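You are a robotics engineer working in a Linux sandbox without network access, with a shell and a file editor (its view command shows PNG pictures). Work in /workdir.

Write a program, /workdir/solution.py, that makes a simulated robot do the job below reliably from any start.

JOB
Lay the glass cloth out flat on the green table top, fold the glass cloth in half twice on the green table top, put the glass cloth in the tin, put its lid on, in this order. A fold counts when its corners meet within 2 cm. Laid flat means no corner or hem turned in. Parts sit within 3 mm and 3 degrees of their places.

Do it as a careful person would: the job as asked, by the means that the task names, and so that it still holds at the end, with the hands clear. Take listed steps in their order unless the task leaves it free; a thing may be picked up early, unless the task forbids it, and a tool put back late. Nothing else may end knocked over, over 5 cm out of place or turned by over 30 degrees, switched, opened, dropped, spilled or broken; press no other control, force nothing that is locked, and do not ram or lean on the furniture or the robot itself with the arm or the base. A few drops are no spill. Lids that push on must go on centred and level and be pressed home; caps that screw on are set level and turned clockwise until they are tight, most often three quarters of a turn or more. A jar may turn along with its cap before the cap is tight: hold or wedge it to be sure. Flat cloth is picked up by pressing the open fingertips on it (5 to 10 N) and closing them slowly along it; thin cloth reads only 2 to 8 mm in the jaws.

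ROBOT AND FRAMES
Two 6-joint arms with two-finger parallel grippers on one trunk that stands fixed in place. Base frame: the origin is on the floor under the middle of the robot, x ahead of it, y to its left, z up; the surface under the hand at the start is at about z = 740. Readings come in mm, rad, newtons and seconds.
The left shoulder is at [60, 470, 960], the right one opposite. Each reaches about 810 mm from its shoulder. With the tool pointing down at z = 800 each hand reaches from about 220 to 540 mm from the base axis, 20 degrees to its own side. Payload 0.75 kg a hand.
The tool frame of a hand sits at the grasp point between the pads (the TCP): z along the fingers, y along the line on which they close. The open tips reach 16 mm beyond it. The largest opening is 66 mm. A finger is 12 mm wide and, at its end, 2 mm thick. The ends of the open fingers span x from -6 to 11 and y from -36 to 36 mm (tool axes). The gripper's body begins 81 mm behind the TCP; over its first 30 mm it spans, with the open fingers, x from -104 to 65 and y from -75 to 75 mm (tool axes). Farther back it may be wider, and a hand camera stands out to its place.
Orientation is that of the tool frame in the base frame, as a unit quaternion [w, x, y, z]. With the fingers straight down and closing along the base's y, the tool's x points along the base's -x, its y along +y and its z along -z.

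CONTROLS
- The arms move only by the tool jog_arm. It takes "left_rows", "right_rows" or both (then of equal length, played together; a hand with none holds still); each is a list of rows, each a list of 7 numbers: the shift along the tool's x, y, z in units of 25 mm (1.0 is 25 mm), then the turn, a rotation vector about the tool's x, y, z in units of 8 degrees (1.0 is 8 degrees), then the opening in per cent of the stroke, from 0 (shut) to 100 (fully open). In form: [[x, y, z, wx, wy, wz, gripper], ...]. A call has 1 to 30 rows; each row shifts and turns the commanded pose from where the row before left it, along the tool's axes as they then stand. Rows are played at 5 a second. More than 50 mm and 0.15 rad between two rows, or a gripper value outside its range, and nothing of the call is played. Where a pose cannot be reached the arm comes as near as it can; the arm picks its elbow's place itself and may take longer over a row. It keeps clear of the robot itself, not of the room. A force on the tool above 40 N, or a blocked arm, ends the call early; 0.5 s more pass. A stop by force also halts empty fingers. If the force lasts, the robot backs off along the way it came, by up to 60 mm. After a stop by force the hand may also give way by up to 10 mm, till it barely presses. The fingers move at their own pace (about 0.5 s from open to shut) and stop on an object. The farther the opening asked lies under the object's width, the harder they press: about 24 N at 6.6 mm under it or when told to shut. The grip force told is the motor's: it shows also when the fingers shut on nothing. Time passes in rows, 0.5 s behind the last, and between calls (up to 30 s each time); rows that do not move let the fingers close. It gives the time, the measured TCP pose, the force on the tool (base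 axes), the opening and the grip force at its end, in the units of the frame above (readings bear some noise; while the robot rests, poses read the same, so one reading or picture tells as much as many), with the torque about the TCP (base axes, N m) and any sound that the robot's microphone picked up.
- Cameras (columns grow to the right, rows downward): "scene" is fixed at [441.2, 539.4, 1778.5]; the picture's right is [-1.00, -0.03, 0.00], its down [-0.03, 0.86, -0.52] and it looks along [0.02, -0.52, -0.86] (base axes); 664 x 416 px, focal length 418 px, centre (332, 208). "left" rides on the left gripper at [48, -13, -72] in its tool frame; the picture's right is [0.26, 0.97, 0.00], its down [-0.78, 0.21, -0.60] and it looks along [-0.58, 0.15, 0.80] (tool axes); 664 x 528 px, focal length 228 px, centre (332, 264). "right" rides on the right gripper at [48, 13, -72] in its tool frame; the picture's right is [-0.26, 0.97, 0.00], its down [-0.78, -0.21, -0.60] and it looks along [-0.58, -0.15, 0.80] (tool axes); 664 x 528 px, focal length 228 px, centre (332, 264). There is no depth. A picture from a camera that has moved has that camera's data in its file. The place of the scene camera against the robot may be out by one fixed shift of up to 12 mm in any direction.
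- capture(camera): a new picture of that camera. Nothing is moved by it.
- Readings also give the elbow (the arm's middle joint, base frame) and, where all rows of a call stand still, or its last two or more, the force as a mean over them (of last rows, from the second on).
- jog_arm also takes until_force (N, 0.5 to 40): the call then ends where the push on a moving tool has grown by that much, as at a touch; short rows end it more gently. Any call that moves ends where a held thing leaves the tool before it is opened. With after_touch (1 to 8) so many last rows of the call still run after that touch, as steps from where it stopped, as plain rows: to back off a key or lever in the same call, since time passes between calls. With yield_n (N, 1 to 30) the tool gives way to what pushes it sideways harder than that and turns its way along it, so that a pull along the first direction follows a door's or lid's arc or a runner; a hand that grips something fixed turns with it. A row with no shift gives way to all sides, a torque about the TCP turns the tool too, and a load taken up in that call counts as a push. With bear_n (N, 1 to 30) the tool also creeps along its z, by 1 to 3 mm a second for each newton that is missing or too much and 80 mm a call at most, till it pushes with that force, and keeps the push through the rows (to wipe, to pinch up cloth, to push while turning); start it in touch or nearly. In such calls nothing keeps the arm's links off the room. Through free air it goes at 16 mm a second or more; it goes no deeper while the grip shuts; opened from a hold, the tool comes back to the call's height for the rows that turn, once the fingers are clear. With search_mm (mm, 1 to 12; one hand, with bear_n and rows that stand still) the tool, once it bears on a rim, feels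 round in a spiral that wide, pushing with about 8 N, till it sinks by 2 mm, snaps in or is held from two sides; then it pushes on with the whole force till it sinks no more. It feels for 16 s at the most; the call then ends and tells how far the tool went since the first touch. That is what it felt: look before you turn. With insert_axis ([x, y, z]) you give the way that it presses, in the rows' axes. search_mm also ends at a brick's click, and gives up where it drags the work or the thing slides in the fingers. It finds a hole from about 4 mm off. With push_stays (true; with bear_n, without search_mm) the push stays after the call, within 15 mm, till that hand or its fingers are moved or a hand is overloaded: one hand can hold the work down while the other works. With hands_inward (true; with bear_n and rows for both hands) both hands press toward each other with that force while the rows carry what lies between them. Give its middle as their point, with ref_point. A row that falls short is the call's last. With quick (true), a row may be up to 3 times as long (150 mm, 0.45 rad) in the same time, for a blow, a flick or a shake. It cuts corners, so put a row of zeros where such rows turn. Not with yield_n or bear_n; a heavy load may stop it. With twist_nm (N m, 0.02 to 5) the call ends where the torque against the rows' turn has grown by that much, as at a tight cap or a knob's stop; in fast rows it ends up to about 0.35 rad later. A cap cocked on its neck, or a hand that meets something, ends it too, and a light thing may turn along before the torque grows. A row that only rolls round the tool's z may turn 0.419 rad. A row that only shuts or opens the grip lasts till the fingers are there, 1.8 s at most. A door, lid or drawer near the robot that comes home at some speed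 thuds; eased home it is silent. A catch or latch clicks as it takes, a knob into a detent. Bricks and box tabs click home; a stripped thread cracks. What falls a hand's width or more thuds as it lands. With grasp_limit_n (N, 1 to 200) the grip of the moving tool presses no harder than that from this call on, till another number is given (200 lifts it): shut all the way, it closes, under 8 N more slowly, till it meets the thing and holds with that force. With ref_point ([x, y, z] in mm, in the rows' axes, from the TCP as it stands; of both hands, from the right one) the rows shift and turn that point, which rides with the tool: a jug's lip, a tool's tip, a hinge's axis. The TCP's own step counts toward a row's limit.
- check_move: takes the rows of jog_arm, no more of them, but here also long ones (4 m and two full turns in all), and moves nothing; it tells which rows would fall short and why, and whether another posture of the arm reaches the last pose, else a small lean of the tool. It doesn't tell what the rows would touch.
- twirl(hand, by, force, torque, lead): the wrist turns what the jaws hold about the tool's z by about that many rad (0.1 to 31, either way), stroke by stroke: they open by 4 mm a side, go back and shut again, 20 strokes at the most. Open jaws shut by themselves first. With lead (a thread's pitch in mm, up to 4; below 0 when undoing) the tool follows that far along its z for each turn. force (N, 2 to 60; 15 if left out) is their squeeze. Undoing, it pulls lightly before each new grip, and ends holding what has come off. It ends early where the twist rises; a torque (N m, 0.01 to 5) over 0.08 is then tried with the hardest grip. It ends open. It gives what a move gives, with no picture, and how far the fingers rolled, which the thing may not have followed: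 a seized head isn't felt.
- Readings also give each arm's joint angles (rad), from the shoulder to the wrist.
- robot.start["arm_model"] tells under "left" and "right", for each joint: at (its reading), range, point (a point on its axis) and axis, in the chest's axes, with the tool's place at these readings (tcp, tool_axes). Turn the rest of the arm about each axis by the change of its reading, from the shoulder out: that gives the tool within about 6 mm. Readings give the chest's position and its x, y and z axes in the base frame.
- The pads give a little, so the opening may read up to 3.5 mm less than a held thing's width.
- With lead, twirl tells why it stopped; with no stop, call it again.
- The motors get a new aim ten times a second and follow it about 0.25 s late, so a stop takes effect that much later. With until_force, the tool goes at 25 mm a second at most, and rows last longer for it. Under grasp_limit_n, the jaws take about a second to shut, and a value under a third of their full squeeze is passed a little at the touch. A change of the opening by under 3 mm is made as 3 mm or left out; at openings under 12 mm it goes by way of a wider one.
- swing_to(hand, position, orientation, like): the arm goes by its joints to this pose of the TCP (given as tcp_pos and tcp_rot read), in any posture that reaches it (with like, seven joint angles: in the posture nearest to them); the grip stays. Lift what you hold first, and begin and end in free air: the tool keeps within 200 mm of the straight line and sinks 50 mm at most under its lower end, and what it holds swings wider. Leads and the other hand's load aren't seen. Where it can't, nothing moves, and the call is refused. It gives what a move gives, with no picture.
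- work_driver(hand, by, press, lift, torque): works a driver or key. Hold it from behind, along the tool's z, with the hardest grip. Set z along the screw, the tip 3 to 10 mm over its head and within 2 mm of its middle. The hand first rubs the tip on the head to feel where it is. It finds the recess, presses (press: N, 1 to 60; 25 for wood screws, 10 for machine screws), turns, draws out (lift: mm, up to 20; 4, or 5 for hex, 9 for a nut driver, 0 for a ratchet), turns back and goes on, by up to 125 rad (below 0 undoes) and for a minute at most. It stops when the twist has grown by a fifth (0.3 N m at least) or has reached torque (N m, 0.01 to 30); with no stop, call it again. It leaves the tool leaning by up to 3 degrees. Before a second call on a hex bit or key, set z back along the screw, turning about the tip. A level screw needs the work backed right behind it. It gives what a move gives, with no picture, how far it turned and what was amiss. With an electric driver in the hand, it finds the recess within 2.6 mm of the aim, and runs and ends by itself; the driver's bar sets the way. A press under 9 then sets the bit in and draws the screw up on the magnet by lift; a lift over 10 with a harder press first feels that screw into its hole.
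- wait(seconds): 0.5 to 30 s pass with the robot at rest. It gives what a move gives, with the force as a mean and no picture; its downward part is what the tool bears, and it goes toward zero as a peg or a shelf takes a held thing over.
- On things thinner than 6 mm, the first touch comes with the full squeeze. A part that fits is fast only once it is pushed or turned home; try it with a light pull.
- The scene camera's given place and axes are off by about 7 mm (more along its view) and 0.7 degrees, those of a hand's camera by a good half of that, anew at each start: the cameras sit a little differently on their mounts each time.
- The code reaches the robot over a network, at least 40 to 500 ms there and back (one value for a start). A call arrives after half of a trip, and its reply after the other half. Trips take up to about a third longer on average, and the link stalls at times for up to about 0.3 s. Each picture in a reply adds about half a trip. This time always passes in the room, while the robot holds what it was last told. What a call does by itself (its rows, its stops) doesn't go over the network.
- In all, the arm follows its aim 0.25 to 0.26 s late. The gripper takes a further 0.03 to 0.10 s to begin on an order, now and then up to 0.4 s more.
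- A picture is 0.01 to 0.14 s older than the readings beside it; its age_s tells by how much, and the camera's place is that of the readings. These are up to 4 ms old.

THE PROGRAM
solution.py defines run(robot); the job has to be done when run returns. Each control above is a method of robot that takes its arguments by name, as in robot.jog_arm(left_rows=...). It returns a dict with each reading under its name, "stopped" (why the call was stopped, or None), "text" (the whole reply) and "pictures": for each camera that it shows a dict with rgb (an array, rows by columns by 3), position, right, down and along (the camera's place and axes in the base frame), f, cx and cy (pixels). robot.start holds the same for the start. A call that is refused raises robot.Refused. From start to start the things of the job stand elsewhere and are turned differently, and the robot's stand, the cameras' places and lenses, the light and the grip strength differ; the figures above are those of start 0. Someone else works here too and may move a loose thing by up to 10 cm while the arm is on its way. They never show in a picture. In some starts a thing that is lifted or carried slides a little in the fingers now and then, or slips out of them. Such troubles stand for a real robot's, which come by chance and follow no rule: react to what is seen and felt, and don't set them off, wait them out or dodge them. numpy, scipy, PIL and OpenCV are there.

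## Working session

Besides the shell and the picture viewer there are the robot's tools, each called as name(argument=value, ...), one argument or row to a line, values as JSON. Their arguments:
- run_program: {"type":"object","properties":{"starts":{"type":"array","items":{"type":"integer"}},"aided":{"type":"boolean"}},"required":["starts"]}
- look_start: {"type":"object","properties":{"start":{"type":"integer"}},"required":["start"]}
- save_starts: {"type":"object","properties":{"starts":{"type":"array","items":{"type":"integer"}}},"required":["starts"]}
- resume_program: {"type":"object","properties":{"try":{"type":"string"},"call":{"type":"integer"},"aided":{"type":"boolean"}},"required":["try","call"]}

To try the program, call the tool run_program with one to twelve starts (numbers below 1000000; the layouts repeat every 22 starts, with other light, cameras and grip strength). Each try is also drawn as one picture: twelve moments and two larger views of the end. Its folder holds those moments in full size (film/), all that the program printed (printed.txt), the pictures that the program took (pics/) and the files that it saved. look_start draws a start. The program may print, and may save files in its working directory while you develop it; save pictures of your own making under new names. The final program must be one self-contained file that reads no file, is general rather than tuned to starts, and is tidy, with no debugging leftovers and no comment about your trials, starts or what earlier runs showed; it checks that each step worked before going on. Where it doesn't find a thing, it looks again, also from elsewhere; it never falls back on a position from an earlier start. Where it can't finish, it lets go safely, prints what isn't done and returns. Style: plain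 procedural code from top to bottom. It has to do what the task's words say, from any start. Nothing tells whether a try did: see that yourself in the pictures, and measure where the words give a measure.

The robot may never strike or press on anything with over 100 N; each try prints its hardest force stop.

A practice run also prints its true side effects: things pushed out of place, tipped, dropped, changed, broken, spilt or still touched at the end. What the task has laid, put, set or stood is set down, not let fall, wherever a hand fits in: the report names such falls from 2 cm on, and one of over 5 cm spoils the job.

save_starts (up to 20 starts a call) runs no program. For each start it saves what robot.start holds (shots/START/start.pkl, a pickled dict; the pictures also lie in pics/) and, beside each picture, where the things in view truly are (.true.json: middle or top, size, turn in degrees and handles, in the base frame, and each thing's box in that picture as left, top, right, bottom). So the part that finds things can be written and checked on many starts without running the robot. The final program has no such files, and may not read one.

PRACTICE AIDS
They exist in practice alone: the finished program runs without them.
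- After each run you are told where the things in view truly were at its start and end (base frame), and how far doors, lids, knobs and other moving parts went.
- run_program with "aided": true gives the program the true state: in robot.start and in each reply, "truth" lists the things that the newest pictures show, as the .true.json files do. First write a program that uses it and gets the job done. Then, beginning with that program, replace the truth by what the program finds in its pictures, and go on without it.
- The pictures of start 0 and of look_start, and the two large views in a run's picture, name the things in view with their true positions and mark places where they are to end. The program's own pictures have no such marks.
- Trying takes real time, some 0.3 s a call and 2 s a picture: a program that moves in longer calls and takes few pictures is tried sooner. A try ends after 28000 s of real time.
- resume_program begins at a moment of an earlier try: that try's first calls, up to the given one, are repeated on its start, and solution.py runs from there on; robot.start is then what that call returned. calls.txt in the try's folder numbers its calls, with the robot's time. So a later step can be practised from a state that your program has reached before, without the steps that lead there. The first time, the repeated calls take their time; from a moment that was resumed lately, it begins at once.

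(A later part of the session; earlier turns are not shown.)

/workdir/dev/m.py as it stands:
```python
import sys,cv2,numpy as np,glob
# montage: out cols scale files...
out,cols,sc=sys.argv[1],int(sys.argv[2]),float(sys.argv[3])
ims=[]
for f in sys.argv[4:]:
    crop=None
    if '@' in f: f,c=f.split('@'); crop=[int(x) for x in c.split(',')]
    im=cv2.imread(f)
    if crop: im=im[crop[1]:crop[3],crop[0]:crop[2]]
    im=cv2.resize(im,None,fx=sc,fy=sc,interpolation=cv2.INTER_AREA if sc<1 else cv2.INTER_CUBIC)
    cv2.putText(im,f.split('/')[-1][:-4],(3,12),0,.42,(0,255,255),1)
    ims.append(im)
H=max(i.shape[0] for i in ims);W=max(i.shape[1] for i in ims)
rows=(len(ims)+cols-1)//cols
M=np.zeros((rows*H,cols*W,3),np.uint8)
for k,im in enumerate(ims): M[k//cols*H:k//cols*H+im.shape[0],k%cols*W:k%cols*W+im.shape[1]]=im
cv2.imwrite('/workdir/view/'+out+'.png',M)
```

run_program(
  starts=[0,1,2,3,4,5,7,9,13,16,18,20],
  aided=true,
)

```text
start 0: the program ran to its end; ended at 164 s after 127 calls; force stops 0; side effects: none; picture: runs/008_start0/film.png
truly, at the start (base frame, mm): glass cloth middle [490.0, -174.0, 761.0], its own corners [[417.0, -138.0, 741.0], [398.0, -264.0, 741.0], [547.0, -149.0, 771.0], [539.0, -61.0, 741.0]], 24% lying open; green table top top [570.0, -135.0, 740.0], turned 90.0 degrees; tin top [410.0, -480.0, 744.0], turned -90.0 degrees; tin lid middle [502.0, 192.0, 757.0], turned 142.0 degrees; tin middle [410.0, -480.0, 765.0], turned -90.0 degrees
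truly, at the end (base frame, mm): glass cloth middle [436.0, -72.0, 744.0], its own corners [[292.0, 77.0, 741.0], [281.0, -260.0, 749.0], [628.0, -225.0, 749.0], [537.0, 85.0, 741.0]], 89% lying open; green table top top [570.0, -135.0, 740.0], turned 90.0 degrees; tin top [410.0, -480.0, 744.0], turned -90.0 degrees; tin lid middle [445.0, 228.0, 757.0], turned 178.0 degrees; tin middle [410.0, -480.0, 765.0], turned -90.0 degrees; blue sample tube middle [459.0, 429.0, 785.0], turned -90.0 degrees; tube sleeve middle [411.0, 429.0, 775.0], turned -90.0 degrees; tube sleeve middle [363.0, 429.0, 775.0], turned -90.0 degrees; yellow sample tube middle [507.0, 429.0, 785.0], turned -90.0 degrees

start 1: the program ran to its end; ended at 182 s after 144 calls; force stops 1, the hardest at 41 N; side effects: none; picture: runs/008_start1/film.png
truly, at the start (base frame, mm): glass cloth middle [470.0, -3.0, 761.0], its own corners [[381.0, 41.0, 741.0], [388.0, -84.0, 741.0], [502.0, -14.0, 804.0], [493.0, 113.0, 742.0]], 22% lying open; green table top top [570.0, -35.0, 740.0], turned 90.0 degrees; tin top [410.0, -380.0, 744.0], turned -90.0 degrees; tin lid middle [396.0, 251.0, 757.0], turned 18.0 degrees; tin middle [410.0, -380.0, 765.0], turned -90.0 degrees
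truly, at the end (base frame, mm): glass cloth middle [417.0, -4.0, 744.0], its own corners [[318.0, 165.0, 743.0], [307.0, -137.0, 770.0], [605.0, -165.0, 741.0], [531.0, 177.0, 746.0]], 76% lying open; green table top top [570.0, -35.0, 740.0], turned 90.0 degrees; tin top [410.0, -380.0, 744.0], turned -90.0 degrees; tin lid middle [455.0, 333.0, 757.0], turned 0.0 degrees; tin middle [410.0, -380.0, 765.0], turned -90.0 degrees; blue sample tube middle [459.0, 529.0, 785.0], turned -90.0 degrees; tube sleeve middle [411.0, 529.0, 775.0], turned -90.0 degrees; tube sleeve middle [363.0, 529.0, 775.0], turned -90.0 degrees; yellow sample tube middle [507.0, 529.0, 785.0], turned -90.0 degrees

start 2: the program ran to its end; ended at 192 s after 128 calls; force stops 0; side effects: none; picture: runs/008_start2/film.png
truly, at the start (base frame, mm): glass cloth middle [484.0, 13.0, 756.0], its own corners [[417.0, 82.0, 752.0], [364.0, -34.0, 741.0], [557.0, -22.0, 741.0], [584.0, 106.0, 742.0]], 30% lying open; green table top top [570.0, -35.0, 740.0], turned 90.0 degrees; tin top [410.0, -380.0, 744.0], turned -90.0 degrees; tin lid middle [443.0, 275.0, 757.0], turned 82.0 degrees; tin middle [410.0, -380.0, 765.0], turned -90.0 degrees
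truly, at the end (base frame, mm): glass cloth middle [449.0, -16.0, 744.0], its own corners [[292.0, 129.0, 742.0], [294.0, -139.0, 741.0], [574.0, -114.0, 742.0], [605.0, 161.0, 742.0]], 78% lying open; green table top top [570.0, -35.0, 740.0], turned 90.0 degrees; tin top [410.0, -380.0, 744.0], turned -90.0 degrees; tin lid middle [452.0, 335.0, 757.0], turned 90.0 degrees; tin middle [410.0, -380.0, 765.0], turned -90.0 degrees; blue sample tube middle [459.0, 529.0, 785.0], turned -90.0 degrees; tube sleeve middle [411.0, 529.0, 775.0], turned -90.0 degrees; tube sleeve middle [363.0, 529.0, 775.0], turned -90.0 degrees; yellow sample tube middle [507.0, 529.0, 785.0], turned -90.0 degrees

start 3: the program ran to its end; ended at 134 s after 115 calls; force stops 2, the hardest at 47 N; side effects: none; picture: runs/008_start3/film.png
truly, at the start (base frame, mm): glass cloth middle [469.0, -72.0, 761.0], its own corners [[389.0, -28.0, 741.0], [388.0, -174.0, 741.0], [515.0, -68.0, 741.0], [428.0, 49.0, 741.0]], 25% lying open; green table top top [570.0, -35.0, 740.0], turned 90.0 degrees; tin top [410.0, -380.0, 744.0], turned -90.0 degrees; tin lid middle [428.0, 221.0, 757.0], turned 176.0 degrees; tin middle [410.0, -380.0, 765.0], turned -90.0 degrees
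truly, at the end (base frame, mm): glass cloth middle [462.0, 2.0, 742.0], its own corners [[287.0, 169.0, 749.0], [299.0, -168.0, 741.0], [636.0, -175.0, 741.0], [629.0, 179.0, 742.0]], 96% lying open; green table top top [570.0, -35.0, 740.0], turned 90.0 degrees; tin top [416.0, -400.0, 744.0], turned -91.0 degrees; tin lid middle [450.0, 326.0, 757.0], turned 179.0 degrees; tin middle [416.0, -400.0, 765.0], turned -91.0 degrees; blue sample tube middle [459.0, 529.0, 785.0], turned -90.0 degrees; tube sleeve middle [411.0, 529.0, 775.0], turned -90.0 degrees; tube sleeve middle [363.0, 529.0, 775.0], turned -90.0 degrees; yellow sample tube middle [507.0, 529.0, 785.0], turned -90.0 degrees

start 4: the program ran to its end; ended at 240 s after 139 calls; force stops 0; side effects: none; picture: runs/008_start4/film.png
truly, at the start (base frame, mm): glass cloth middle [493.0, -51.0, 758.0], its own corners [[419.0, 7.0, 741.0], [373.0, -97.0, 741.0], [569.0, -58.0, 741.0], [543.0, 69.0, 741.0]], 28% lying open; green table top top [570.0, -35.0, 740.0], turned 90.0 degrees; tin top [410.0, -380.0, 744.0], turned -90.0 degrees; tin lid middle [438.0, 262.0, 757.0], turned -104.0 degrees; tin middle [410.0, -380.0, 765.0], turned -90.0 degrees
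truly, at the end (base frame, mm): glass cloth middle [443.0, -33.0, 743.0], its own corners [[286.0, 152.0, 750.0], [312.0, -137.0, 765.0], [584.0, -234.0, 741.0], [632.0, 118.0, 741.0]], 87% lying open; green table top top [570.0, -35.0, 740.0], turned 90.0 degrees; tin top [410.0, -380.0, 744.0], turned -90.0 degrees; tin lid middle [452.0, 344.0, 757.0], turned -90.0 degrees; tin middle [410.0, -380.0, 765.0], turned -90.0 degrees; blue sample tube middle [459.0, 529.0, 785.0], turned -90.0 degrees; tube sleeve middle [411.0, 529.0, 775.0], turned -90.0 degrees; tube sleeve middle [363.0, 529.0, 775.0], turned -90.0 degrees; yellow sample tube middle [507.0, 529.0, 785.0], turned -90.0 degrees

start 5: the program ran to its end; ended at 156 s after 122 calls; force stops 0; side effects: none; picture: runs/008_start5/film.png
truly, at the start (base frame, mm): glass cloth middle [574.0, 64.0, 758.0], its own corners [[491.0, 125.0, 741.0], [473.0, -9.0, 741.0], [636.0, 42.0, 741.0], [656.0, 188.0, 741.0]], 27% lying open; green table top top [570.0, 65.0, 740.0], turned 90.0 degrees; tin top [410.0, -280.0, 744.0], turned -90.0 degrees; tin lid middle [559.0, 361.0, 757.0], turned 133.0 degrees; tin middle [410.0, -280.0, 765.0], turned -90.0 degrees
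truly, at the end (base frame, mm): glass cloth middle [442.0, 43.0, 744.0], its own corners [[306.0, 202.0, 750.0], [303.0, -133.0, 741.0], [630.0, -117.0, 741.0], [582.0, 235.0, 741.0]], 84% lying open; green table top top [570.0, 65.0, 740.0], turned 90.0 degrees; tin top [410.0, -280.0, 744.0], turned -90.0 degrees; tin lid middle [449.0, 384.0, 757.0], turned 91.0 degrees; tin middle [410.0, -280.0, 765.0], turned -90.0 degrees

start 7: the program ran to its end; ended at 159 s after 103 calls; force stops 1, the hardest at 40 N; side effects: none; picture: runs/008_start7/film.png
truly, at the start (base frame, mm): glass cloth middle [530.0, 42.0, 759.0], its own corners [[440.0, 112.0, 741.0], [407.0, -23.0, 741.0], [622.0, 29.0, 759.0], [642.0, 150.0, 741.0]], 26% lying open; green table top top [570.0, 65.0, 740.0], turned 90.0 degrees; tin top [410.0, -280.0, 744.0], turned -90.0 degrees; tin lid middle [597.0, 414.0, 757.0], turned -2.0 degrees; tin middle [410.0, -280.0, 765.0], turned -90.0 degrees
truly, at the end (base frame, mm): glass cloth middle [457.0, 34.0, 742.0], its own corners [[291.0, 202.0, 748.0], [285.0, -124.0, 741.0], [628.0, -145.0, 747.0], [624.0, 209.0, 742.0]], 93% lying open; green table top top [570.0, 65.0, 740.0], turned 90.0 degrees; tin top [410.0, -280.0, 744.0], turned -90.0 degrees; tin lid middle [597.0, 414.0, 757.0], turned -2.0 degrees; tin middle [410.0, -280.0, 765.0], turned -90.0 degrees

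start 9: the program ran to its end; ended at 178 s after 111 calls; force stops 0; side effects: none; picture: runs/008_start9/film.png
truly, at the start (base frame, mm): glass cloth middle [476.0, -150.0, 759.0], its own corners [[386.0, -132.0, 741.0], [399.0, -252.0, 741.0], [546.0, -132.0, 741.0], [444.0, -41.0, 741.0]], 24% lying open; green table top top [570.0, -135.0, 740.0], turned 90.0 degrees; tin top [410.0, -480.0, 744.0], turned -90.0 degrees; tin lid middle [408.0, 161.0, 757.0], turned -57.0 degrees; tin middle [410.0, -480.0, 765.0], turned -90.0 degrees
truly, at the end (base frame, mm): glass cloth middle [440.0, -97.0, 743.0], its own corners [[290.0, -248.0, 744.0], [563.0, -262.0, 743.0], [537.0, 89.0, 741.0], [291.0, 69.0, 743.0]], 83% lying open; green table top top [570.0, -135.0, 740.0], turned 90.0 degrees; tin top [411.0, -487.0, 744.0], turned -90.0 degrees; tin lid middle [451.0, 233.0, 757.0], turned -90.0 degrees; tin middle [411.0, -487.0, 765.0], turned -90.0 degrees; blue sample tube middle [459.0, 429.0, 785.0], turned -90.0 degrees; tube sleeve middle [411.0, 429.0, 775.0], turned -90.0 degrees; tube sleeve middle [363.0, 429.0, 775.0], turned -90.0 degrees; yellow sample tube middle [507.0, 429.0, 785.0], turned -90.0 degrees; red sample tube middle [459.0, 475.0, 785.0], turned -90.0 degrees; tube sleeve middle [411.0, 475.0, 775.0], turned -90.0 degrees; tube sleeve middle [363.0, 475.0, 775.0], turned -90.0 degrees

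start 13: the program ran to its end; ended at 188 s after 138 calls; force stops 0; side effects: none; picture: runs/008_start13/film.png
truly, at the start (base frame, mm): glass cloth middle [418.0, -74.0, 767.0], its own corners [[351.0, -31.0, 741.0], [344.0, -169.0, 741.0], [473.0, -56.0, 813.0], [391.0, 36.0, 741.0]], 21% lying open; green table top top [570.0, -85.0, 740.0], turned 90.0 degrees; tin top [410.0, -430.0, 744.0], turned -90.0 degrees; tin lid middle [461.0, 222.0, 757.0], turned 17.0 degrees; tin middle [410.0, -430.0, 765.0], turned -90.0 degrees
truly, at the end (base frame, mm): glass cloth middle [493.0, -6.0, 743.0], its own corners [[327.0, 144.0, 741.0], [348.0, -173.0, 741.0], [695.0, -157.0, 741.0], [621.0, 186.0, 742.0]], 90% lying open; green table top top [570.0, -85.0, 740.0], turned 90.0 degrees; tin top [410.0, -430.0, 744.0], turned -90.0 degrees; tin lid middle [447.0, 275.0, 757.0], turned 0.0 degrees; tin middle [410.0, -430.0, 765.0], turned -90.0 degrees; yellow sample tube middle [507.0, 479.0, 785.0], turned -90.0 degrees; blue sample tube middle [459.0, 479.0, 785.0], turned -90.0 degrees; tube sleeve middle [411.0, 479.0, 775.0], turned -90.0 degrees; tube sleeve middle [363.0, 479.0, 775.0], turned -90.0 degrees; tube sleeve middle [411.0, 525.0, 775.0], turned -90.0 degrees

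start 16: the program ran to its end; ended at 148 s after 92 calls; force stops 0; side effects: none; picture: runs/008_start16/film.png
truly, at the start (base frame, mm): glass cloth middle [533.0, 161.0, 759.0], its own corners [[448.0, 174.0, 742.0], [485.0, 44.0, 741.0], [581.0, 172.0, 741.0], [506.0, 286.0, 741.0]], 25% lying open; green table top top [570.0, 165.0, 740.0], turned 90.0 degrees; tin top [410.0, -180.0, 744.0], turned -90.0 degrees; tin lid middle [415.0, 484.0, 757.0], turned 57.0 degrees; tin middle [410.0, -180.0, 765.0], turned -90.0 degrees
truly, at the end (base frame, mm): glass cloth middle [398.0, 254.0, 755.0], its own corners [[309.0, 347.0, 741.0], [291.0, 186.0, 741.0], [565.0, 187.0, 746.0], [412.0, 366.0, 741.0]], 34% lying open; green table top top [570.0, 165.0, 740.0], turned 90.0 degrees; tin top [410.0, -180.0, 744.0], turned -90.0 degrees; tin lid middle [448.0, 488.0, 757.0], turned 91.0 degrees; tin middle [410.0, -180.0, 765.0], turned -90.0 degrees; blue sample tube middle [459.0, 729.0, 785.0], turned -90.0 degrees; tube sleeve middle [411.0, 729.0, 775.0], turned -90.0 degrees; tube sleeve middle [363.0, 729.0, 775.0], turned -90.0 degrees; yellow sample tube middle [507.0, 729.0, 785.0], turned -90.0 degrees; red sample tube middle [459.0, 775.0, 785.0], turned -90.0 degrees; tube sleeve middle [411.0, 775.0, 775.0], turned -90.0 degrees; tube sleeve middle [363.0, 775.0, 775.0], turned -90.0 degrees; red sample tube middle [507.0, 775.0, 785.0], turned -90.0 degrees; centrifuge tube rack middle [435.0, 775.0, 755.0], turned -90.0 degrees

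start 18: the program ran to its end; ended at 108 s after 95 calls; force stops 0; side effects: none; picture: runs/008_start18/film.png
truly, at the start (base frame, mm): glass cloth middle [486.0, -184.0, 763.0], its own corners [[440.0, -131.0, 741.0], [388.0, -242.0, 741.0], [537.0, -203.0, 795.0], [559.0, -79.0, 741.0]], 20% lying open; green table top top [570.0, -135.0, 740.0], turned 90.0 degrees; tin top [410.0, -480.0, 744.0], turned -90.0 degrees; tin lid middle [549.0, 180.0, 757.0], turned 21.0 degrees; tin middle [410.0, -480.0, 765.0], turned -90.0 degrees; tube sleeve middle [363.0, 429.0, 775.0], turned -90.0 degrees; tube sleeve middle [411.0, 429.0, 775.0], turned -90.0 degrees
truly, at the end (base frame, mm): glass cloth middle [370.0, -71.0, 758.0], its own corners [[306.0, -158.0, 744.0], [406.0, -201.0, 744.0], [397.0, -27.0, 787.0], [293.0, 35.0, 741.0]], 23% lying open; green table top top [570.0, -135.0, 740.0], turned 90.0 degrees; tin top [410.0, -480.0, 744.0], turned -90.0 degrees; tin lid middle [450.0, 226.0, 757.0], turned 1.0 degrees; tin middle [410.0, -480.0, 765.0], turned -90.0 degrees; blue sample tube middle [459.0, 429.0, 785.0], turned -90.0 degrees; tube sleeve middle [411.0, 429.0, 775.0], turned -90.0 degrees; tube sleeve middle [363.0, 429.0, 775.0], turned -90.0 degrees; yellow sample tube middle [507.0, 429.0, 785.0], turned -90.0 degrees

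start 20: the program ran to its end; ended at 227 s after 136 calls; force stops 0; side effects: none; picture: runs/008_start20/film.png
truly, at the start (base frame, mm): glass cloth middle [479.0, -55.0, 761.0], its own corners [[398.0, 12.0, 741.0], [363.0, -104.0, 741.0], [519.0, -50.0, 801.0], [559.0, 58.0, 741.0]], 23% lying open; green table top top [570.0, -35.0, 740.0], turned 90.0 degrees; tin top [410.0, -380.0, 744.0], turned -90.0 degrees; tin lid middle [552.0, 276.0, 757.0], turned -179.0 degrees; tube sleeve middle [363.0, 621.0, 775.0], turned -90.0 degrees; tube sleeve middle [411.0, 621.0, 775.0], turned -90.0 degrees; yellow sample tube middle [459.0, 621.0, 785.0], turned -90.0 degrees; tube sleeve middle [363.0, 575.0, 775.0], turned -90.0 degrees; tube sleeve middle [411.0, 575.0, 775.0], turned -90.0 degrees; red sample tube middle [459.0, 575.0, 785.0], turned -90.0 degrees; bench centrifuge middle [445.0, 775.0, 796.0], turned -90.0 degrees; tin middle [410.0, -380.0, 765.0], turned -90.0 degrees; blue sample tube middle [507.0, 621.0, 785.0], turned -90.0 degrees; tube sleeve middle [363.0, 529.0, 775.0], turned -90.0 degrees; tube sleeve middle [411.0, 529.0, 775.0], turned -90.0 degrees; blue sample tube middle [459.0, 529.0, 785.0], turned -90.0 degrees
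truly, at the end (base frame, mm): glass cloth middle [460.0, -11.0, 743.0], its own corners [[290.0, 163.0, 741.0], [294.0, -169.0, 745.0], [555.0, -126.0, 742.0], [634.0, 158.0, 742.0]], 86% lying open; green table top top [570.0, -35.0, 740.0], turned 90.0 degrees; tin top [410.0, -380.0, 744.0], turned -90.0 degrees; tin lid middle [449.0, 335.0, 757.0], turned -179.0 degrees; tin middle [410.0, -380.0, 765.0], turned -90.0 degrees; blue sample tube middle [459.0, 529.0, 785.0], turned -90.0 degrees; tube sleeve middle [411.0, 529.0, 775.0], turned -90.0 degrees; tube sleeve middle [363.0, 529.0, 775.0], turned -90.0 degrees; yellow sample tube middle [507.0, 529.0, 785.0], turned -90.0 degrees
```

```bash
cd /workdir; for s in 0 1 2 3 4 5 7 9 13 16 18 20; do echo "== $s"; grep -E 'ROUND|LOST|SLIP|UNFIN|pull' runs/008_start$s/log.txt | cut -c1-150; done | head -90; grep CHECK runs/008_start0/log.txt; tail -3 runs/008_start4/log.txt
```

```text
== 0
 25.4 ROUND 0 area 0.24 a hem is short or bent, a hem is short or bent, a hem is short or bent, a hem is short or bent
 75.4 ROUND 1 area 0.96 5 corners show
126.1 ROUND 2 area 0.96 a hem is short or bent, a hem is short or bent
161.4 UNFINISHED the cloth does not come to lie flat
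== 1
 28.4 ROUND 0 area 0.23 a hem is short or bent, a corner is blunt, a hem is short or bent, a corner is blunt, a hem is short or bent, a corner is blun
 52.1 LOST right None [414.5 -52.8 803.2] [398.3 -12.5 768.5] time: 52.1
 53.9 LOST right None [414.7 -52.5 803.1] [382.9 27.5 803.0] time: 53.9
 54.9 LOST right None [413.6 -52.4 801.2] [412.5 -54.7 740.5] time: 54.9
 58.8 LOST right None [411.4 -48.3 790.2] [398.7 -12.5 829.6] time: 58.8
 67.4 LOST left None [354.8 110.2 839.8] [510.2 74.7 1153.5] time: 67.4
 67.4 LOST right None [437.4 -14.2 798.3] [512.3 -82.4 1151.9] time: 67.4
 89.2 ROUND 1 area 0.37 8 corners show
144.9 ROUND 2 area 0.59 a hem is short or bent, a hem is short or bent, a hem is short or bent, a hem is short or bent, a corner is blunt
163.6 LOST left stopped in row 1 (left hand): the force on the tool passed its limit at 41 N (the readings are from after the stop); the commanded pos
178.8 UNFINISHED the cloth does not come to lie flat
== 2
 30.8 ROUND 0 area 0.30 a hem is short or bent, a hem is short or bent, a corner is blunt, a hem is short or bent, a hem is short or bent
 81.9 ROUND 1 area 0.71 a hem is short or bent, a corner is blunt, a hem is short or bent, a corner is blunt, a hem is short or bent, a hem is short o
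135.2 ROUND 2 area 0.77 3 corners show
187.3 UNFINISHED the cloth does not come to lie flat
== 3
 24.2 ROUND 0 area 0.25 6 corners show
 45.0 LOST right None [408.0 -125.5 813.3] [388.9 -144.6 773.1] time: 45.0
 48.3 LOST right stopped in row 7 (right hand): the force on the tool passed its limit at 45 N (the readings are from after the stop) (hand on the oth
 61.2 LOST left stopped in row 4 (left hand): the force on the tool passed its limit at 47 N (the readings are from after the stop) (hand on the other
 63.8 LOST left None [348.9 73.5 782.3] [362.6 53.3 843.1] time: 63.8
 64.9 LOST left stopped in row 3 (left hand): the arm was blocked; the commanded pose is now the measured one [348.0 73.6 794.6] [457.3 106.1 1021.1] 
 64.9 LOST right stopped in row 3 (left hand): the arm was blocked; the commanded pose is now the measured one [394.5 -136.9 802.8] [457.4 -243.7 1030
 64.9 ROUND 1 area 0.36 9 corners show
 80.3 LOST right stopped in row 3 (right hand): the held thing left the tool; the commanded pose is now the measured one [378.5 -139.1 778.9] [385.2 -
 90.5 ROUND 2 area 0.35 6 corners show
131.1 UNFINISHED the cloth does not come to lie flat
== 4
 42.2 ROUND 0 area 0.28 a hem is short or bent, a hem is short or bent, a hem is short or bent, a corner is blunt, a hem is short or bent
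 83.5 LOST right stopped in row 3 (right hand): the held thing left the tool; the commanded pose is now the measured one [362.5 -65.6 777.0] [365.6 -6
120.2 ROUND 1 area 0.88 3 corners show
173.4 ROUND 2 area 0.96 6 corners show
234.5 UNFINISHED the cloth does not come to lie flat
== 5
 24.6 ROUND 0 area 0.26 6 corners show
 71.8 ROUND 1 area 0.86 a hem is short or bent, a corner is blunt, a hem is short or bent, a corner is blunt, a hem is short or bent, a hem is short o
115.5 ROUND 2 area 0.85 a hem is short or bent, a hem is short or bent, a hem is short or bent
153.7 UNFINISHED the cloth does not come to lie flat
== 7
 19.3 ROUND 0 area 0.26 6 corners show
 52.5 ROUND 1 area 0.34 6 corners show
108.6 ROUND 2 area 0.86 a hem is short or bent, a hem is short or bent, a hem is short or bent
121.7 LOST left stopped in row 1 (left hand): the force on the tool passed its limit at 40 N (the readings are from after the stop); the commanded pos
154.5 UNFINISHED the cloth does not come to lie flat
== 9
 32.8 ROUND 0 area 0.23 5 corners show
 70.0 ROUND 1 area 0.32 5 corners show
 70.0 pull right [387.1 -138.3] [341.7 77.0]
 92.4 LOST right stopped in row 3 (right hand): the held thing left the tool; the commanded pose is now the measured one [405.3 -150.9 777.4] [409.8 -
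112.4 ROUND 2 area 0.31 5 corners show
173.3 UNFINISHED the cloth does not come to lie flat
== 13
 24.7 ROUND 0 area 0.22 a hem is short or bent, a hem is short or bent, a hem is short or bent, a hem is short or bent, a corner is blunt
 57.8 LOST right stopped in row 3 (right hand): the held thing left the tool; the commanded pose is now the measured one [338.8 -134.5 780.3] [339.2 -
 85.3 ROUND 1 area 0.97 a hem is short or bent, a corner is blunt, a hem is short or bent
137.2 ROUND 2 area 1.01 5 corners show
178.8 LOST left stopped in row 17 (right hand): the held thing left the tool; the commanded pose is now the measured one [330.5 127.4 784.1] [311.0 12
178.8 LOST right stopped in row 17 (right hand): the held thing left the tool; the commanded pose is now the measured one [336.7 -198.3 790.9] [312.5 
182.6 UNFINISHED the cloth does not come to lie flat
== 16
 28.1 LOST left stopped in row 1 (left hand): the held thing left the tool; the commanded pose is now the measured one [449.0 488.0 791.3] [452.8 493.
 39.0 ROUND 0 area 0.25 2 corners show
 69.5 ROUND 1 area 0.32 2 corners show
106.3 ROUND 2 area 0.31 a hem is short or bent, a corner is blunt, a hem is short or bent, a hem is short or bent, a corner is blunt, a hem is short o
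138.5 UNFINISHED the cloth does not come to lie flat
== 18
 26.2 ROUND 0 area 0.20 5 corners show
 26.2 pull right [427.7 -120.9] [358.9 38.1]
 53.4 ROUND 1 area 0.22 3 corners show
 81.8 ROUND 2 area 0.26 6 corners show
105.0 UNFINISHED the cloth does not come to lie flat
== 20
 36.6 ROUND 0 area 0.24 5 corners show
 98.3 ROUND 1 area 0.90 3 corners show
117.8 LOST right stopped in row 3 (right hand): the held thing left the tool; the commanded pose is now the measured one [313.9 -134.6 783.6] [316.6 -
169.2 ROUND 2 area 0.89 3 corners show
222.5 UNFINISHED the cloth does not come to lie flat
 21.6 CHECK 262 every row is in reach
 21.6 CHECK 240 every row is in reach
 21.6 CHECK 220 left hand would fall short: row 1 (row 1: the arm would meet the robot's body; short by 16.0 mm and 0.052 rad; no clear posture reaches the last pose from here; it does with the tool turned by [-0.367, 0.384, 0.0] rad about the base axes)
 21.6 CHECK 200 left hand would fall short: row 1 (row 1: the arm would meet the robot's body; short by 36.0 mm and 0.122 rad; no clear posture reaches the last pose from here)
237.2   . r [409.7 -175.8 1002.9] lag [-5.5 -2.34 -3.7] hd 85 tl 21 F [-2.50 -0.90 -1.60] g 65.8 w801
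237.2 TRUE survey open 0.87 top 779.0 ((286 152 750) (312 -137 765) (584 -234 741) (632 118 741))
237.2 STATE end
```

```bash
cd /workdir; python3 dev/m.py a 8 0.55 $(for s in 0 1 2 3 4 5 7 9 13 16 18 20; do ls runs/008_start$s/d*survey.png runs/008_start$s/d*last.png runs/008_start$s/d*flat.png 2>/dev/null; done)
```

```text
(no output)
```

View /workdir/view/a.png

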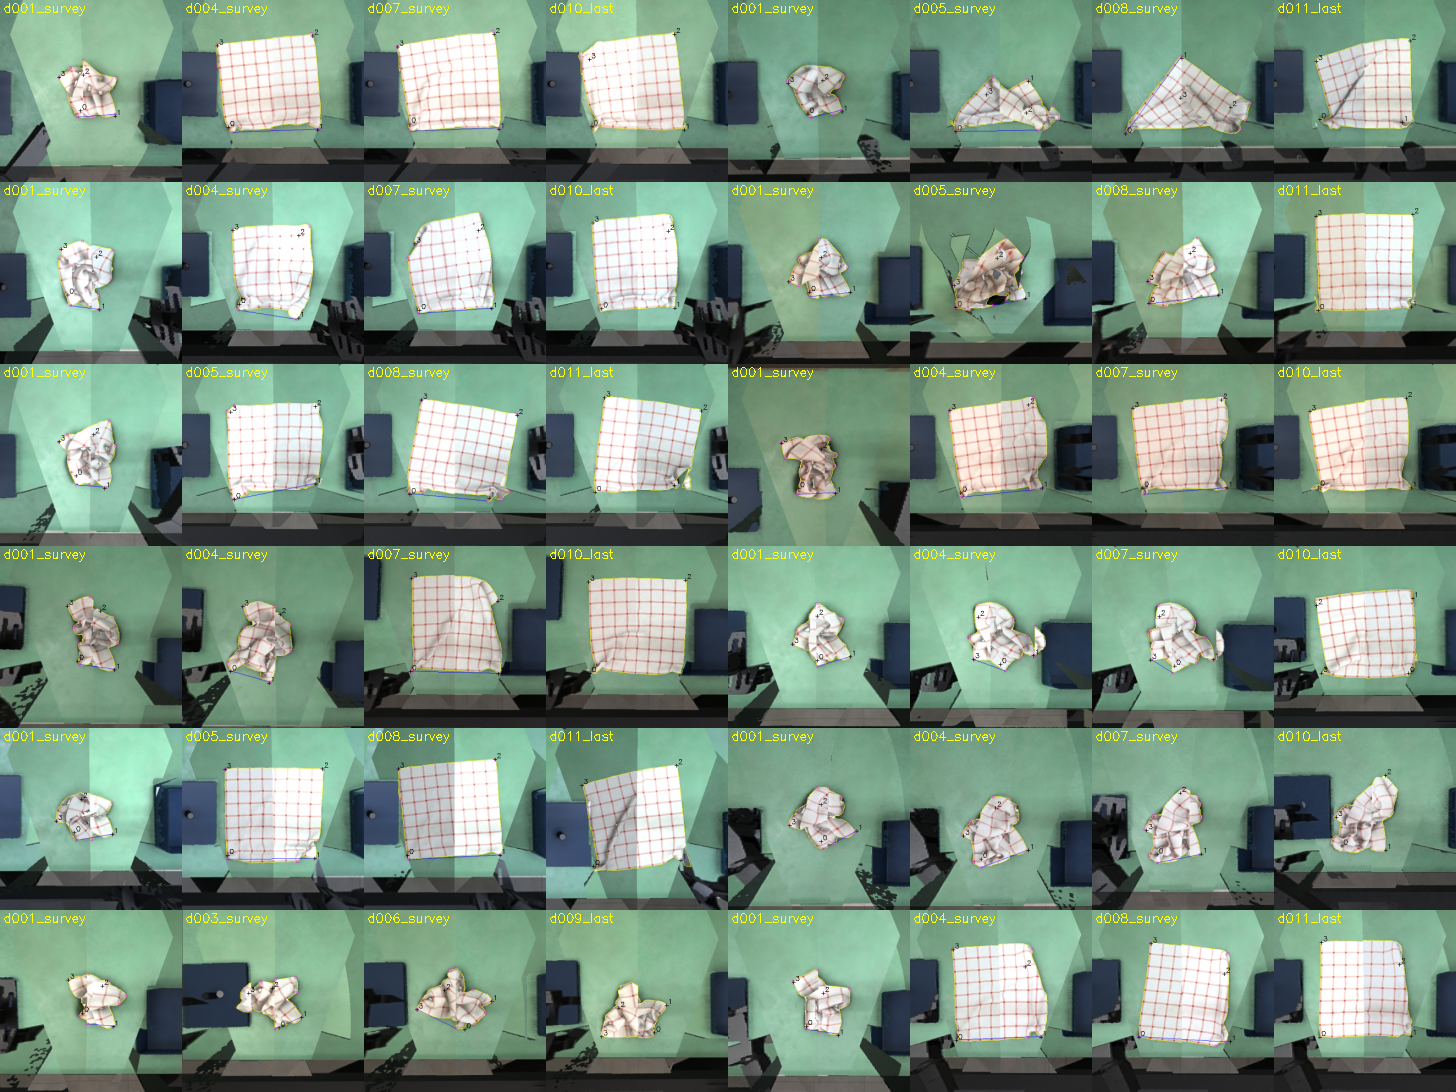

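```bash
cd /workdir; grep -vE 'knob|find|CHECK|^time|^left|^right|^chest' runs/008_start13/log.txt | sed -n 1,112p | cut -c1-170 | sed 's/ lag / /; s/ F / /' | awk '{$1=$1};1'
```

```text
2.9 . l [150.6 201.8 929.4] [0.62 1.80 -0.62] hd -69 tl 0 [0.70 -4.0 0.50] g 65.9 w3
2.9 . r [152.6 -201.3 929.3] [2.60 -1.28 -0.72] hd 70 tl 1 [-0.40 0.10 3.2] g 65.9 w3
5.9 . l [469.6 242.9 1062.1] [-3.6 3.6 0.54] hd -30 tl 1 [-5.4 3.5 -2.60] g 65.9 w9
5.9 . r [311.3 -19.8 1111.4] [-6.1 -4.4 -2.65] hd 62 tl 38 [-2.10 -4.6 -2.50] g 65.9 w9
5.9 calibrated scene=[-1.17 -4.4 3.9 -0.76 0.12 0.36] left=[0.23 -0.18 0.19 -1.35 -2.07 -2.25] right=[1.70 0.19 -0.08 -5.6 0.03 2.13] left=[4.2 -1.80 -6.2] right=[4.0 0
5.9 TRUE tin lid (461.0 222.0 757.0) 17.0 tilt 0
9.4 . r [417.9 -426.7 1081.2] [-0.99 -2.96 0.54] hd 7 tl 0 [-4.2 1.00 -2.50] g 65.9 w17
9.4 calibrated scene=[-1.60 -5.8 3.6 -0.79 0.12 0.26] left=[0.18 -0.17 0.19 -1.49 -2.02 -2.23] right=[1.95 0.18 -0.34 -5.9 0.50 2.52] left=[4.2 -1.80 -6.2] right=[4.1 0
9.4 TRUE tin (410.0 -430.0 765.0) -90.0 tilt 0
9.4 top [[207.8 -586.5] [933.2 412.2]] middle -41.8
11.8 . l [463.7 221.3 853.9] [2.93 0.46 4.9] hd -31 tl 1 [-0.80 1.50 0.80] g 65.9 w22
11.8 TRUE tin lid (461.0 222.0 757.0) 17.0 tilt 0
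13.3 . l [467.1 216.7 771.8] [4.5 -2.19 6.8] hd -32 tl 1 [0.80 -0.20 1.20] g 65.9 w25
14.1 . l [461.8 217.2 756.6] [3.7 -3.9 6.4] hd -31 tl 1 [1.20 0.70 1.40] g 65.9 w26
15.7 . l [461.6 217.4 755.2] [3.5 -3.7 5.0] hd -32 tl 1 [0.70 0.40 4.7] g 25.3 w28
17.1 . l [446.5 275.1 771.1] [-2.07 -3.9 -8.1] hd -49 tl 1 [5.1 -2.80 -4.7] g 25.3 w31
18.3 . l [450.0 273.3 754.8] [1.37 -5.7 6.6] hd -49 tl 1 [-0.50 1.40 7.8] g 25.4 w33
19.7 . l [451.1 273.0 753.5] [2.48 -6.0 5.3] hd -49 tl 1 [1.40 -0.10 2.30] g 65.3 w35
21.0 . l [443.3 277.8 838.5] [-5.3 -1.18 -11.7] hd -49 tl 1 [0.10 -0.70 -2.00] g 65.3 w37
21.0 TRUE tin lid (447.0 275.0 757.0) 0.00 tilt 0
21.0 STATE room
24.7 . l [390.9 87.7 1006.4] [-2.02 4.6 -0.21] hd -84 tl 21 [-3.9 3.3 -2.30] g 65.3 w46
24.7 . r [394.9 -265.0 1009.8] [2.01 -1.32 3.2] hd 85 tl 21 [-0.40 -0.30 0.90] g 65.9 w46
24.7 TRUE survey open 0.21 top 813.0 ((351 -31 741) (344 -169 741) (473 -56 813) (391 36 741))
24.7 hem 113.8 -25.4 0.18 [106.2 100.5 74.8]
24.7 hem 213.0 0.00 71.6 [107.7 95.1 92.4]
24.7 hem 146.0 -9.9 28.1 [106.9 99.3 105.1]
24.7 hem 80.0 -12.6 5.9 [111.5 137.6 173.1]
24.7 ROUND 0 area 0.22 a hem is short or bent, a hem is short or bent, a hem is short or bent, a hem is short or bent, a corner is blunt
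24.7 options ((-41.3 True [323.2 -37.4] [345.2 -172.7]) (-18.1 True [324.8 -95.4] [345.2 -172.7]) (-15.2 True [391.9 34.3] [323.2 -37.4]))
28.0 . r [369.7 -300.6 925.9] [3.7 0.41 5.9] hd 29 tl 1 [0.80 -0.50 2.20] g 65.9 w55
30.6 . l [338.1 -47.0 820.0] [0.47 -3.3 5.0] hd -21 tl 7 [1.10 -0.70 1.50] g 65.3 w58
30.6 corner left [323.2 -37.4] place=[325.3 -33.7] inward=-19.6 index=583 angles=[98.3 101.7 109.9]
32.2 . l [343.5 -46.5 761.1] [-2.49 -5.4 7.1] hd -21 tl 7 [-0.60 -1.10 2.00] g 40.3 w63
33.1 . l [344.4 -35.8 747.4] [-4.2 -0.17 -6.6] hd -21 tl 6 [3.9 -8.2 -0.70] g 40.3 w67
34.1 . l [347.5 -41.2 756.9] [-2.67 -0.33 2.93] hd -21 tl 6 [-5.2 7.1 1.60] g 40.3 w71
35.3 . l [350.3 -47.0 745.9] [1.54 -8.7 19.9] hd -21 tl 7 [-3.7 5.8 10.7] g 40.2 w75
35.3 pressed left=[4.2 -5.9 5.9]
41.5 . l [351.8 -48.2 745.9] [3.1 -10.0 19.9] hd -21 tl 8 [-3.3 5.0 10.6] g 3.8 w105
42.7 . l [351.6 -45.2 770.4] [-0.21 2.99 -4.6] hd -21 tl 5 [-2.60 3.5 -1.00] g 2.70 w112
44.3 . l [309.2 40.2 801.1] [-1.51 0.73 -8.9] hd -60 tl 1 [3.1 -6.3 -1.40] g 2.90 w120
46.4 . r [358.0 -151.8 822.6] [3.5 1.00 7.6] hd 67 tl 1 [0.10 1.00 3.0] g 65.9 w128
46.4 corner right [345.2 -172.7] place=[327.6 -161.6] inward=63.3 index=0 angles=[106.2 94.5 71.6]
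47.8 . r [343.2 -143.3 759.6] [5.8 -1.33 5.6] hd 60 tl 1 [0.40 0.60 1.10] g 40.0 w135
48.6 . r [337.6 -142.0 756.8] [5.9 -1.33 2.77] hd 60 tl 1 [1.30 1.10 1.20] g 40.0 w138
49.8 . r [338.7 -139.2 743.2] [8.9 3.7 17.2] hd 60 tl 2 [-3.1 -5.9 23.2] g 39.8 w142
49.8 pressed right=[1.19 2.78 3.2]
56.1 . r [337.2 -133.8 742.9] [7.4 9.1 16.9] hd 60 tl 2 [-4.0 -1.60 21.9] g 1.90 w170
57.8 LOST right stopped in row 3 (right hand): the held thing left the tool; the commanded pose is now the measured one [338.8 -134.5 780.3] [339.2 -129.4 791.7] time: 5
57.8 . r [337.0 -139.1 764.0] [0.00 0.00 0.00] hd 60 tl 1 [0.20 0.90 0.30] g 0.00 w179
59.2 . r [339.3 -154.9 798.9] [1.87 -13.0 -16.1] hd 58 tl 2 [6.7 2.10 -9.7] g 65.9 w187
59.2 corner right [327.6 -161.6] place=[324.9 -157.1] inward=57.0 index=530 angles=[91.0 86.2 69.2]
60.6 . r [340.4 -133.4 757.4] [-1.90 -3.2 3.4] hd 60 tl 0 [-3.6 -4.9 0.90] g 40.0 w194
61.5 . r [343.5 -129.6 755.8] [-0.72 -2.62 1.80] hd 60 tl 0 [-3.4 -3.3 1.00] g 40.0 w197
62.7 . r [347.3 -124.2 743.1] [5.0 5.1 17.1] hd 60 tl 2 [-2.50 -3.3 20.6] g 40.0 w204
62.7 pressed right=[5.0 6.0 3.1]
65.3 . r [347.9 -121.5 743.0] [5.6 7.8 17.0] hd 61 tl 2 [-1.90 -2.30 19.3] g 2.40 w224
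66.5 . r [343.4 -126.8 765.2] [-4.5 -5.3 -9.8] hd 60 tl 2 [-0.80 -0.60 -2.90] g 2.20 w231
69.1 . l [517.7 34.5 1113.5] [-2.27 -4.5 -26.5] hd -35 tl 46 [0.40 -0.30 -2.10] g 2.70 w257
69.1 . r [521.6 -119.9 1127.1] [1.59 2.73 -12.9] hd 34 tl 34 [0.00 0.60 -2.60] g 2.20 w257
70.1 . l [522.3 55.7 1115.3] [2.32 -2.85 -24.7] hd -35 tl 43 [2.10 -3.4 -0.30] g 2.70 w263
70.1 . r [523.7 -142.0 1130.4] [3.7 0.12 -9.6] hd 34 tl 31 [0.30 0.20 -2.40] g 2.20 w263
70.1 span 200.7 197.7 2.97
71.0 . l [518.2 66.7 1120.4] [-1.77 -3.8 -19.6] hd -35 tl 41 [-1.50 0.80 -3.0] g 2.70 w269
71.0 . r [519.1 -154.5 1139.7] [-0.86 -0.39 -0.32] hd 35 tl 30 [-6.1 -4.1 -6.3] g 2.20 w269
71.0 span 224.7 221.2 3.4
71.8 . l [517.9 81.4 1125.7] [-2.07 -1.06 -14.3] hd -35 tl 38 [-4.6 3.1 -3.6] g 2.70 w273
71.8 . r [523.8 -164.0 1130.8] [3.8 2.16 -9.2] hd 35 tl 29 [8.0 4.7 4.3] g 2.20 w273
71.8 span 248.7 245.4 3.2
72.7 . l [515.6 87.3 1122.0] [-4.4 -7.3 -18.0] hd -35 tl 38 [6.4 -8.8 3.7] g 2.90 w277
72.7 . r [516.6 -174.3 1139.2] [-3.4 3.9 -0.77] hd 35 tl 27 [-6.3 -2.00 -5.5] g 2.20 w277
72.7 span 272.7 261.5 11.1
73.5 . l [510.4 96.8 1123.9] [-9.6 -9.7 -16.1] hd -35 tl 35 [-2.20 -1.60 -2.80] g 2.70 w282
73.5 . r [519.0 -178.9 1129.9] [-0.96 11.2 -10.1] hd 36 tl 26 [8.9 7.6 4.8] g 2.20 w282
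73.5 span 296.7 275.8 20.9
75.1 . l [693.0 89.1 1116.0] [-7.0 -7.0 -14.0] hd -34 tl 73 [-8.7 2.50 -2.10] g 2.70 w290
75.1 . r [693.0 -173.4 1119.9] [-7.0 6.3 -10.1] hd 35 tl 62 [-9.2 -2.30 -3.4] g 2.20 w290
75.1 TRUE hang open 0.16 top 1150.0 ((685 98 1091) (669 -163 1100) (711 -199 857) (724 109 844))
79.3 . l [304.2 96.7 755.4] [-3.4 0.67 -9.6] hd -45 tl 1 [2.80 -5.9 -2.20] g 2.60 w312
79.3 . r [310.9 -178.4 763.6] [3.3 1.33 -1.39] hd 45 tl 1 [3.3 4.5 -2.20] g 2.20 w312
80.3 . l [306.5 93.9 745.1] [-1.08 -2.11 3.1] hd -45 tl 1 [-1.30 -0.40 6.1] g 2.60 w317
80.3 . r [311.4 -177.5 747.8] [3.8 2.23 5.8] hd 45 tl 1 [-0.40 1.10 1.10] g 2.20 w317
81.7 . l [307.4 94.3 745.0] [-0.15 -1.76 2.95] hd -45 tl 1 [-0.50 0.70 7.7] g 35.4 w324
81.7 . r [312.2 -177.8 747.2] [4.6 1.89 5.2] hd 45 tl 1 [1.30 0.60 0.70] g 36.2 w324
82.9 . l [303.0 102.0 816.5] [-4.6 5.9 -13.5] hd -45 tl 2 [0.50 0.10 -2.90] g 35.5 w328
82.9 . r [305.2 -185.8 825.1] [-2.43 -6.1 -4.9] hd 45 tl 1 [-0.10 0.20 -2.90] g 36.2 w328
85.3 . l [410.3 135.6 991.2] [-4.9 4.0 -15.4] hd -84 tl 20 [-0.50 -0.20 -2.60] g 65.6 w331
85.3 . r [414.7 -221.6 1003.1] [-0.58 -6.4 -3.5] hd 85 tl 21 [-3.8 -2.70 -1.20] g 65.9 w331
85.3 TRUE survey open 0.92 top 767.0 ((291 121 741) (279 -195 743) (604 -222 741) (603 132 742))
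85.3 hem 356.2 0.00 6.9 [109.7 96.8 93.2]
85.3 hem 326.8 0.00 6.9 [102.9 101.8 96.7]
85.3 hem 318.2 -8.9 14.4 [111.5 106.6 107.0]
85.3 hem 325.3 -10.6 10.3 [99.1 88.4 82.9]
85.3 ROUND 1 area 0.97 a hem is short or bent, a corner is blunt, a hem is short or bent
85.3 options ((14.4 True [276.3 121.1] [277.8 -197.1]) (26.9 True [603.0 130.6] [601.8 -225.6]) (31.2 True [277.8 -197.1] [601.8 -225.6]))
88.4 . r [278.8 -325.8 919.2] [0.39 1.31 -0.78] hd 33 tl 0 [3.8 1.70 -0.30] g 65.9 w341
90.6 . l [293.6 107.0 816.0] [1.26 0.95 1.02] hd -47 tl 0 [1.00 -0.40 1.90] g 65.6 w343
90.6 corner left [276.3 121.1] place=[281.3 123.9] inward=-43.9 index=301 angles=[106.9 106.6 106.9]
92.0 . l [294.8 106.3 752.8] [-2.41 -2.32 -1.19] hd -47 tl 0 [0.00 -0.10 1.20] g 39.7 w346
92.8 . l [297.0 107.8 751.4] [-2.55 -3.2 -2.58] hd -47 tl 0 [0.40 -1.70 2.70] g 39.7 w349
94.0 . l [300.7 101.7 744.1] [2.73 -11.7 18.1] hd -47 tl 3 [-4.2 6.3 28.3] g 39.4 w353
94.0 pressed left=[3.5 -6.9 4.1]
100.2 . l [300.3 96.9 744.0] [2.37 -16.5 18.0] hd -47 tl 3 [-2.50 0.70 26.6] g 6.2 w375
101.9 . l [295.8 106.6 761.4] [-4.5 9.7 -13.6] hd -47 tl 1 [-0.20 0.30 -2.50] g 2.40 w381
103.7 . r [298.0 -183.2 818.0] [2.62 0.67 3.0] hd 41 tl 1 [1.70 1.30 1.50] g 65.9 w387
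103.7 corner right [277.8 -197.1] place=[270.2 -200.5] inward=44.2 index=424 angles=[93.8 86.6 83.2]
105.1 . r [289.7 -183.6 759.7] [3.8 1.59 5.7] hd 41 tl 1 [0.50 0.40 1.70] g 40.0 w393
105.9 . r [286.1 -184.3 757.5] [4.0 2.43 3.5] hd 41 tl 1 [1.20 0.40 1.00] g 40.0 w396
107.1 . r [287.0 -182.3 742.5] [6.8 6.8 16.5] hd 41 tl 2 [-3.6 -4.7 27.0] g 40.2 w401
107.1 pressed right=[1.10 2.83 2.53]
113.2 . r [289.7 -179.9 742.5] [9.4 9.2 16.5] hd 41 tl 3 [-1.40 -1.60 26.1] g 4.0 w428
115.0 . r [285.5 -185.4 768.5] [-4.2 -5.4 -6.5] hd 41 tl 1 [0.20 -0.50 -3.3] g 1.90 w436
```

```bash
cd /workdir; python3 dev/m.py a 8 0.55 $(for s in 0 2 4 5 13 20; do ls runs/008_start$s/d*hover*.png | tail -4; done; ls runs/008_start{0,2,4,5,9,16,18,20}/d00[23]*hover*.png | head -16); ls runs/008_start13/pics | grep png | tr '\n' ' '
```

```text
000_left.png 000_right.png 000_scene.png 002_scene.png 003_scene.png 005_left.png 006_right.png 007_scene.png 009_right.png 010_scene.png 012_left.png 022_left.png 027_scene.png 029_left.png 030_right.png 031_scene.png 035_left.png 040_left.png 046_right.png 051_right.png 056_right.png 061_right.png 073_scene.png 081_left.png 082_right.png 083_scene.png 086_left.png 091_left.png 096_right.png 101_right.png 111_scene.png 118_left.png 119_right.png 120_scene.png 123_right.png 127_right.png 132_left.png 137_left.png 147_scene.png 154_left.png 155_right.png 156_scene.png 158_left.png 159_right.png 160_scene.png 
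```

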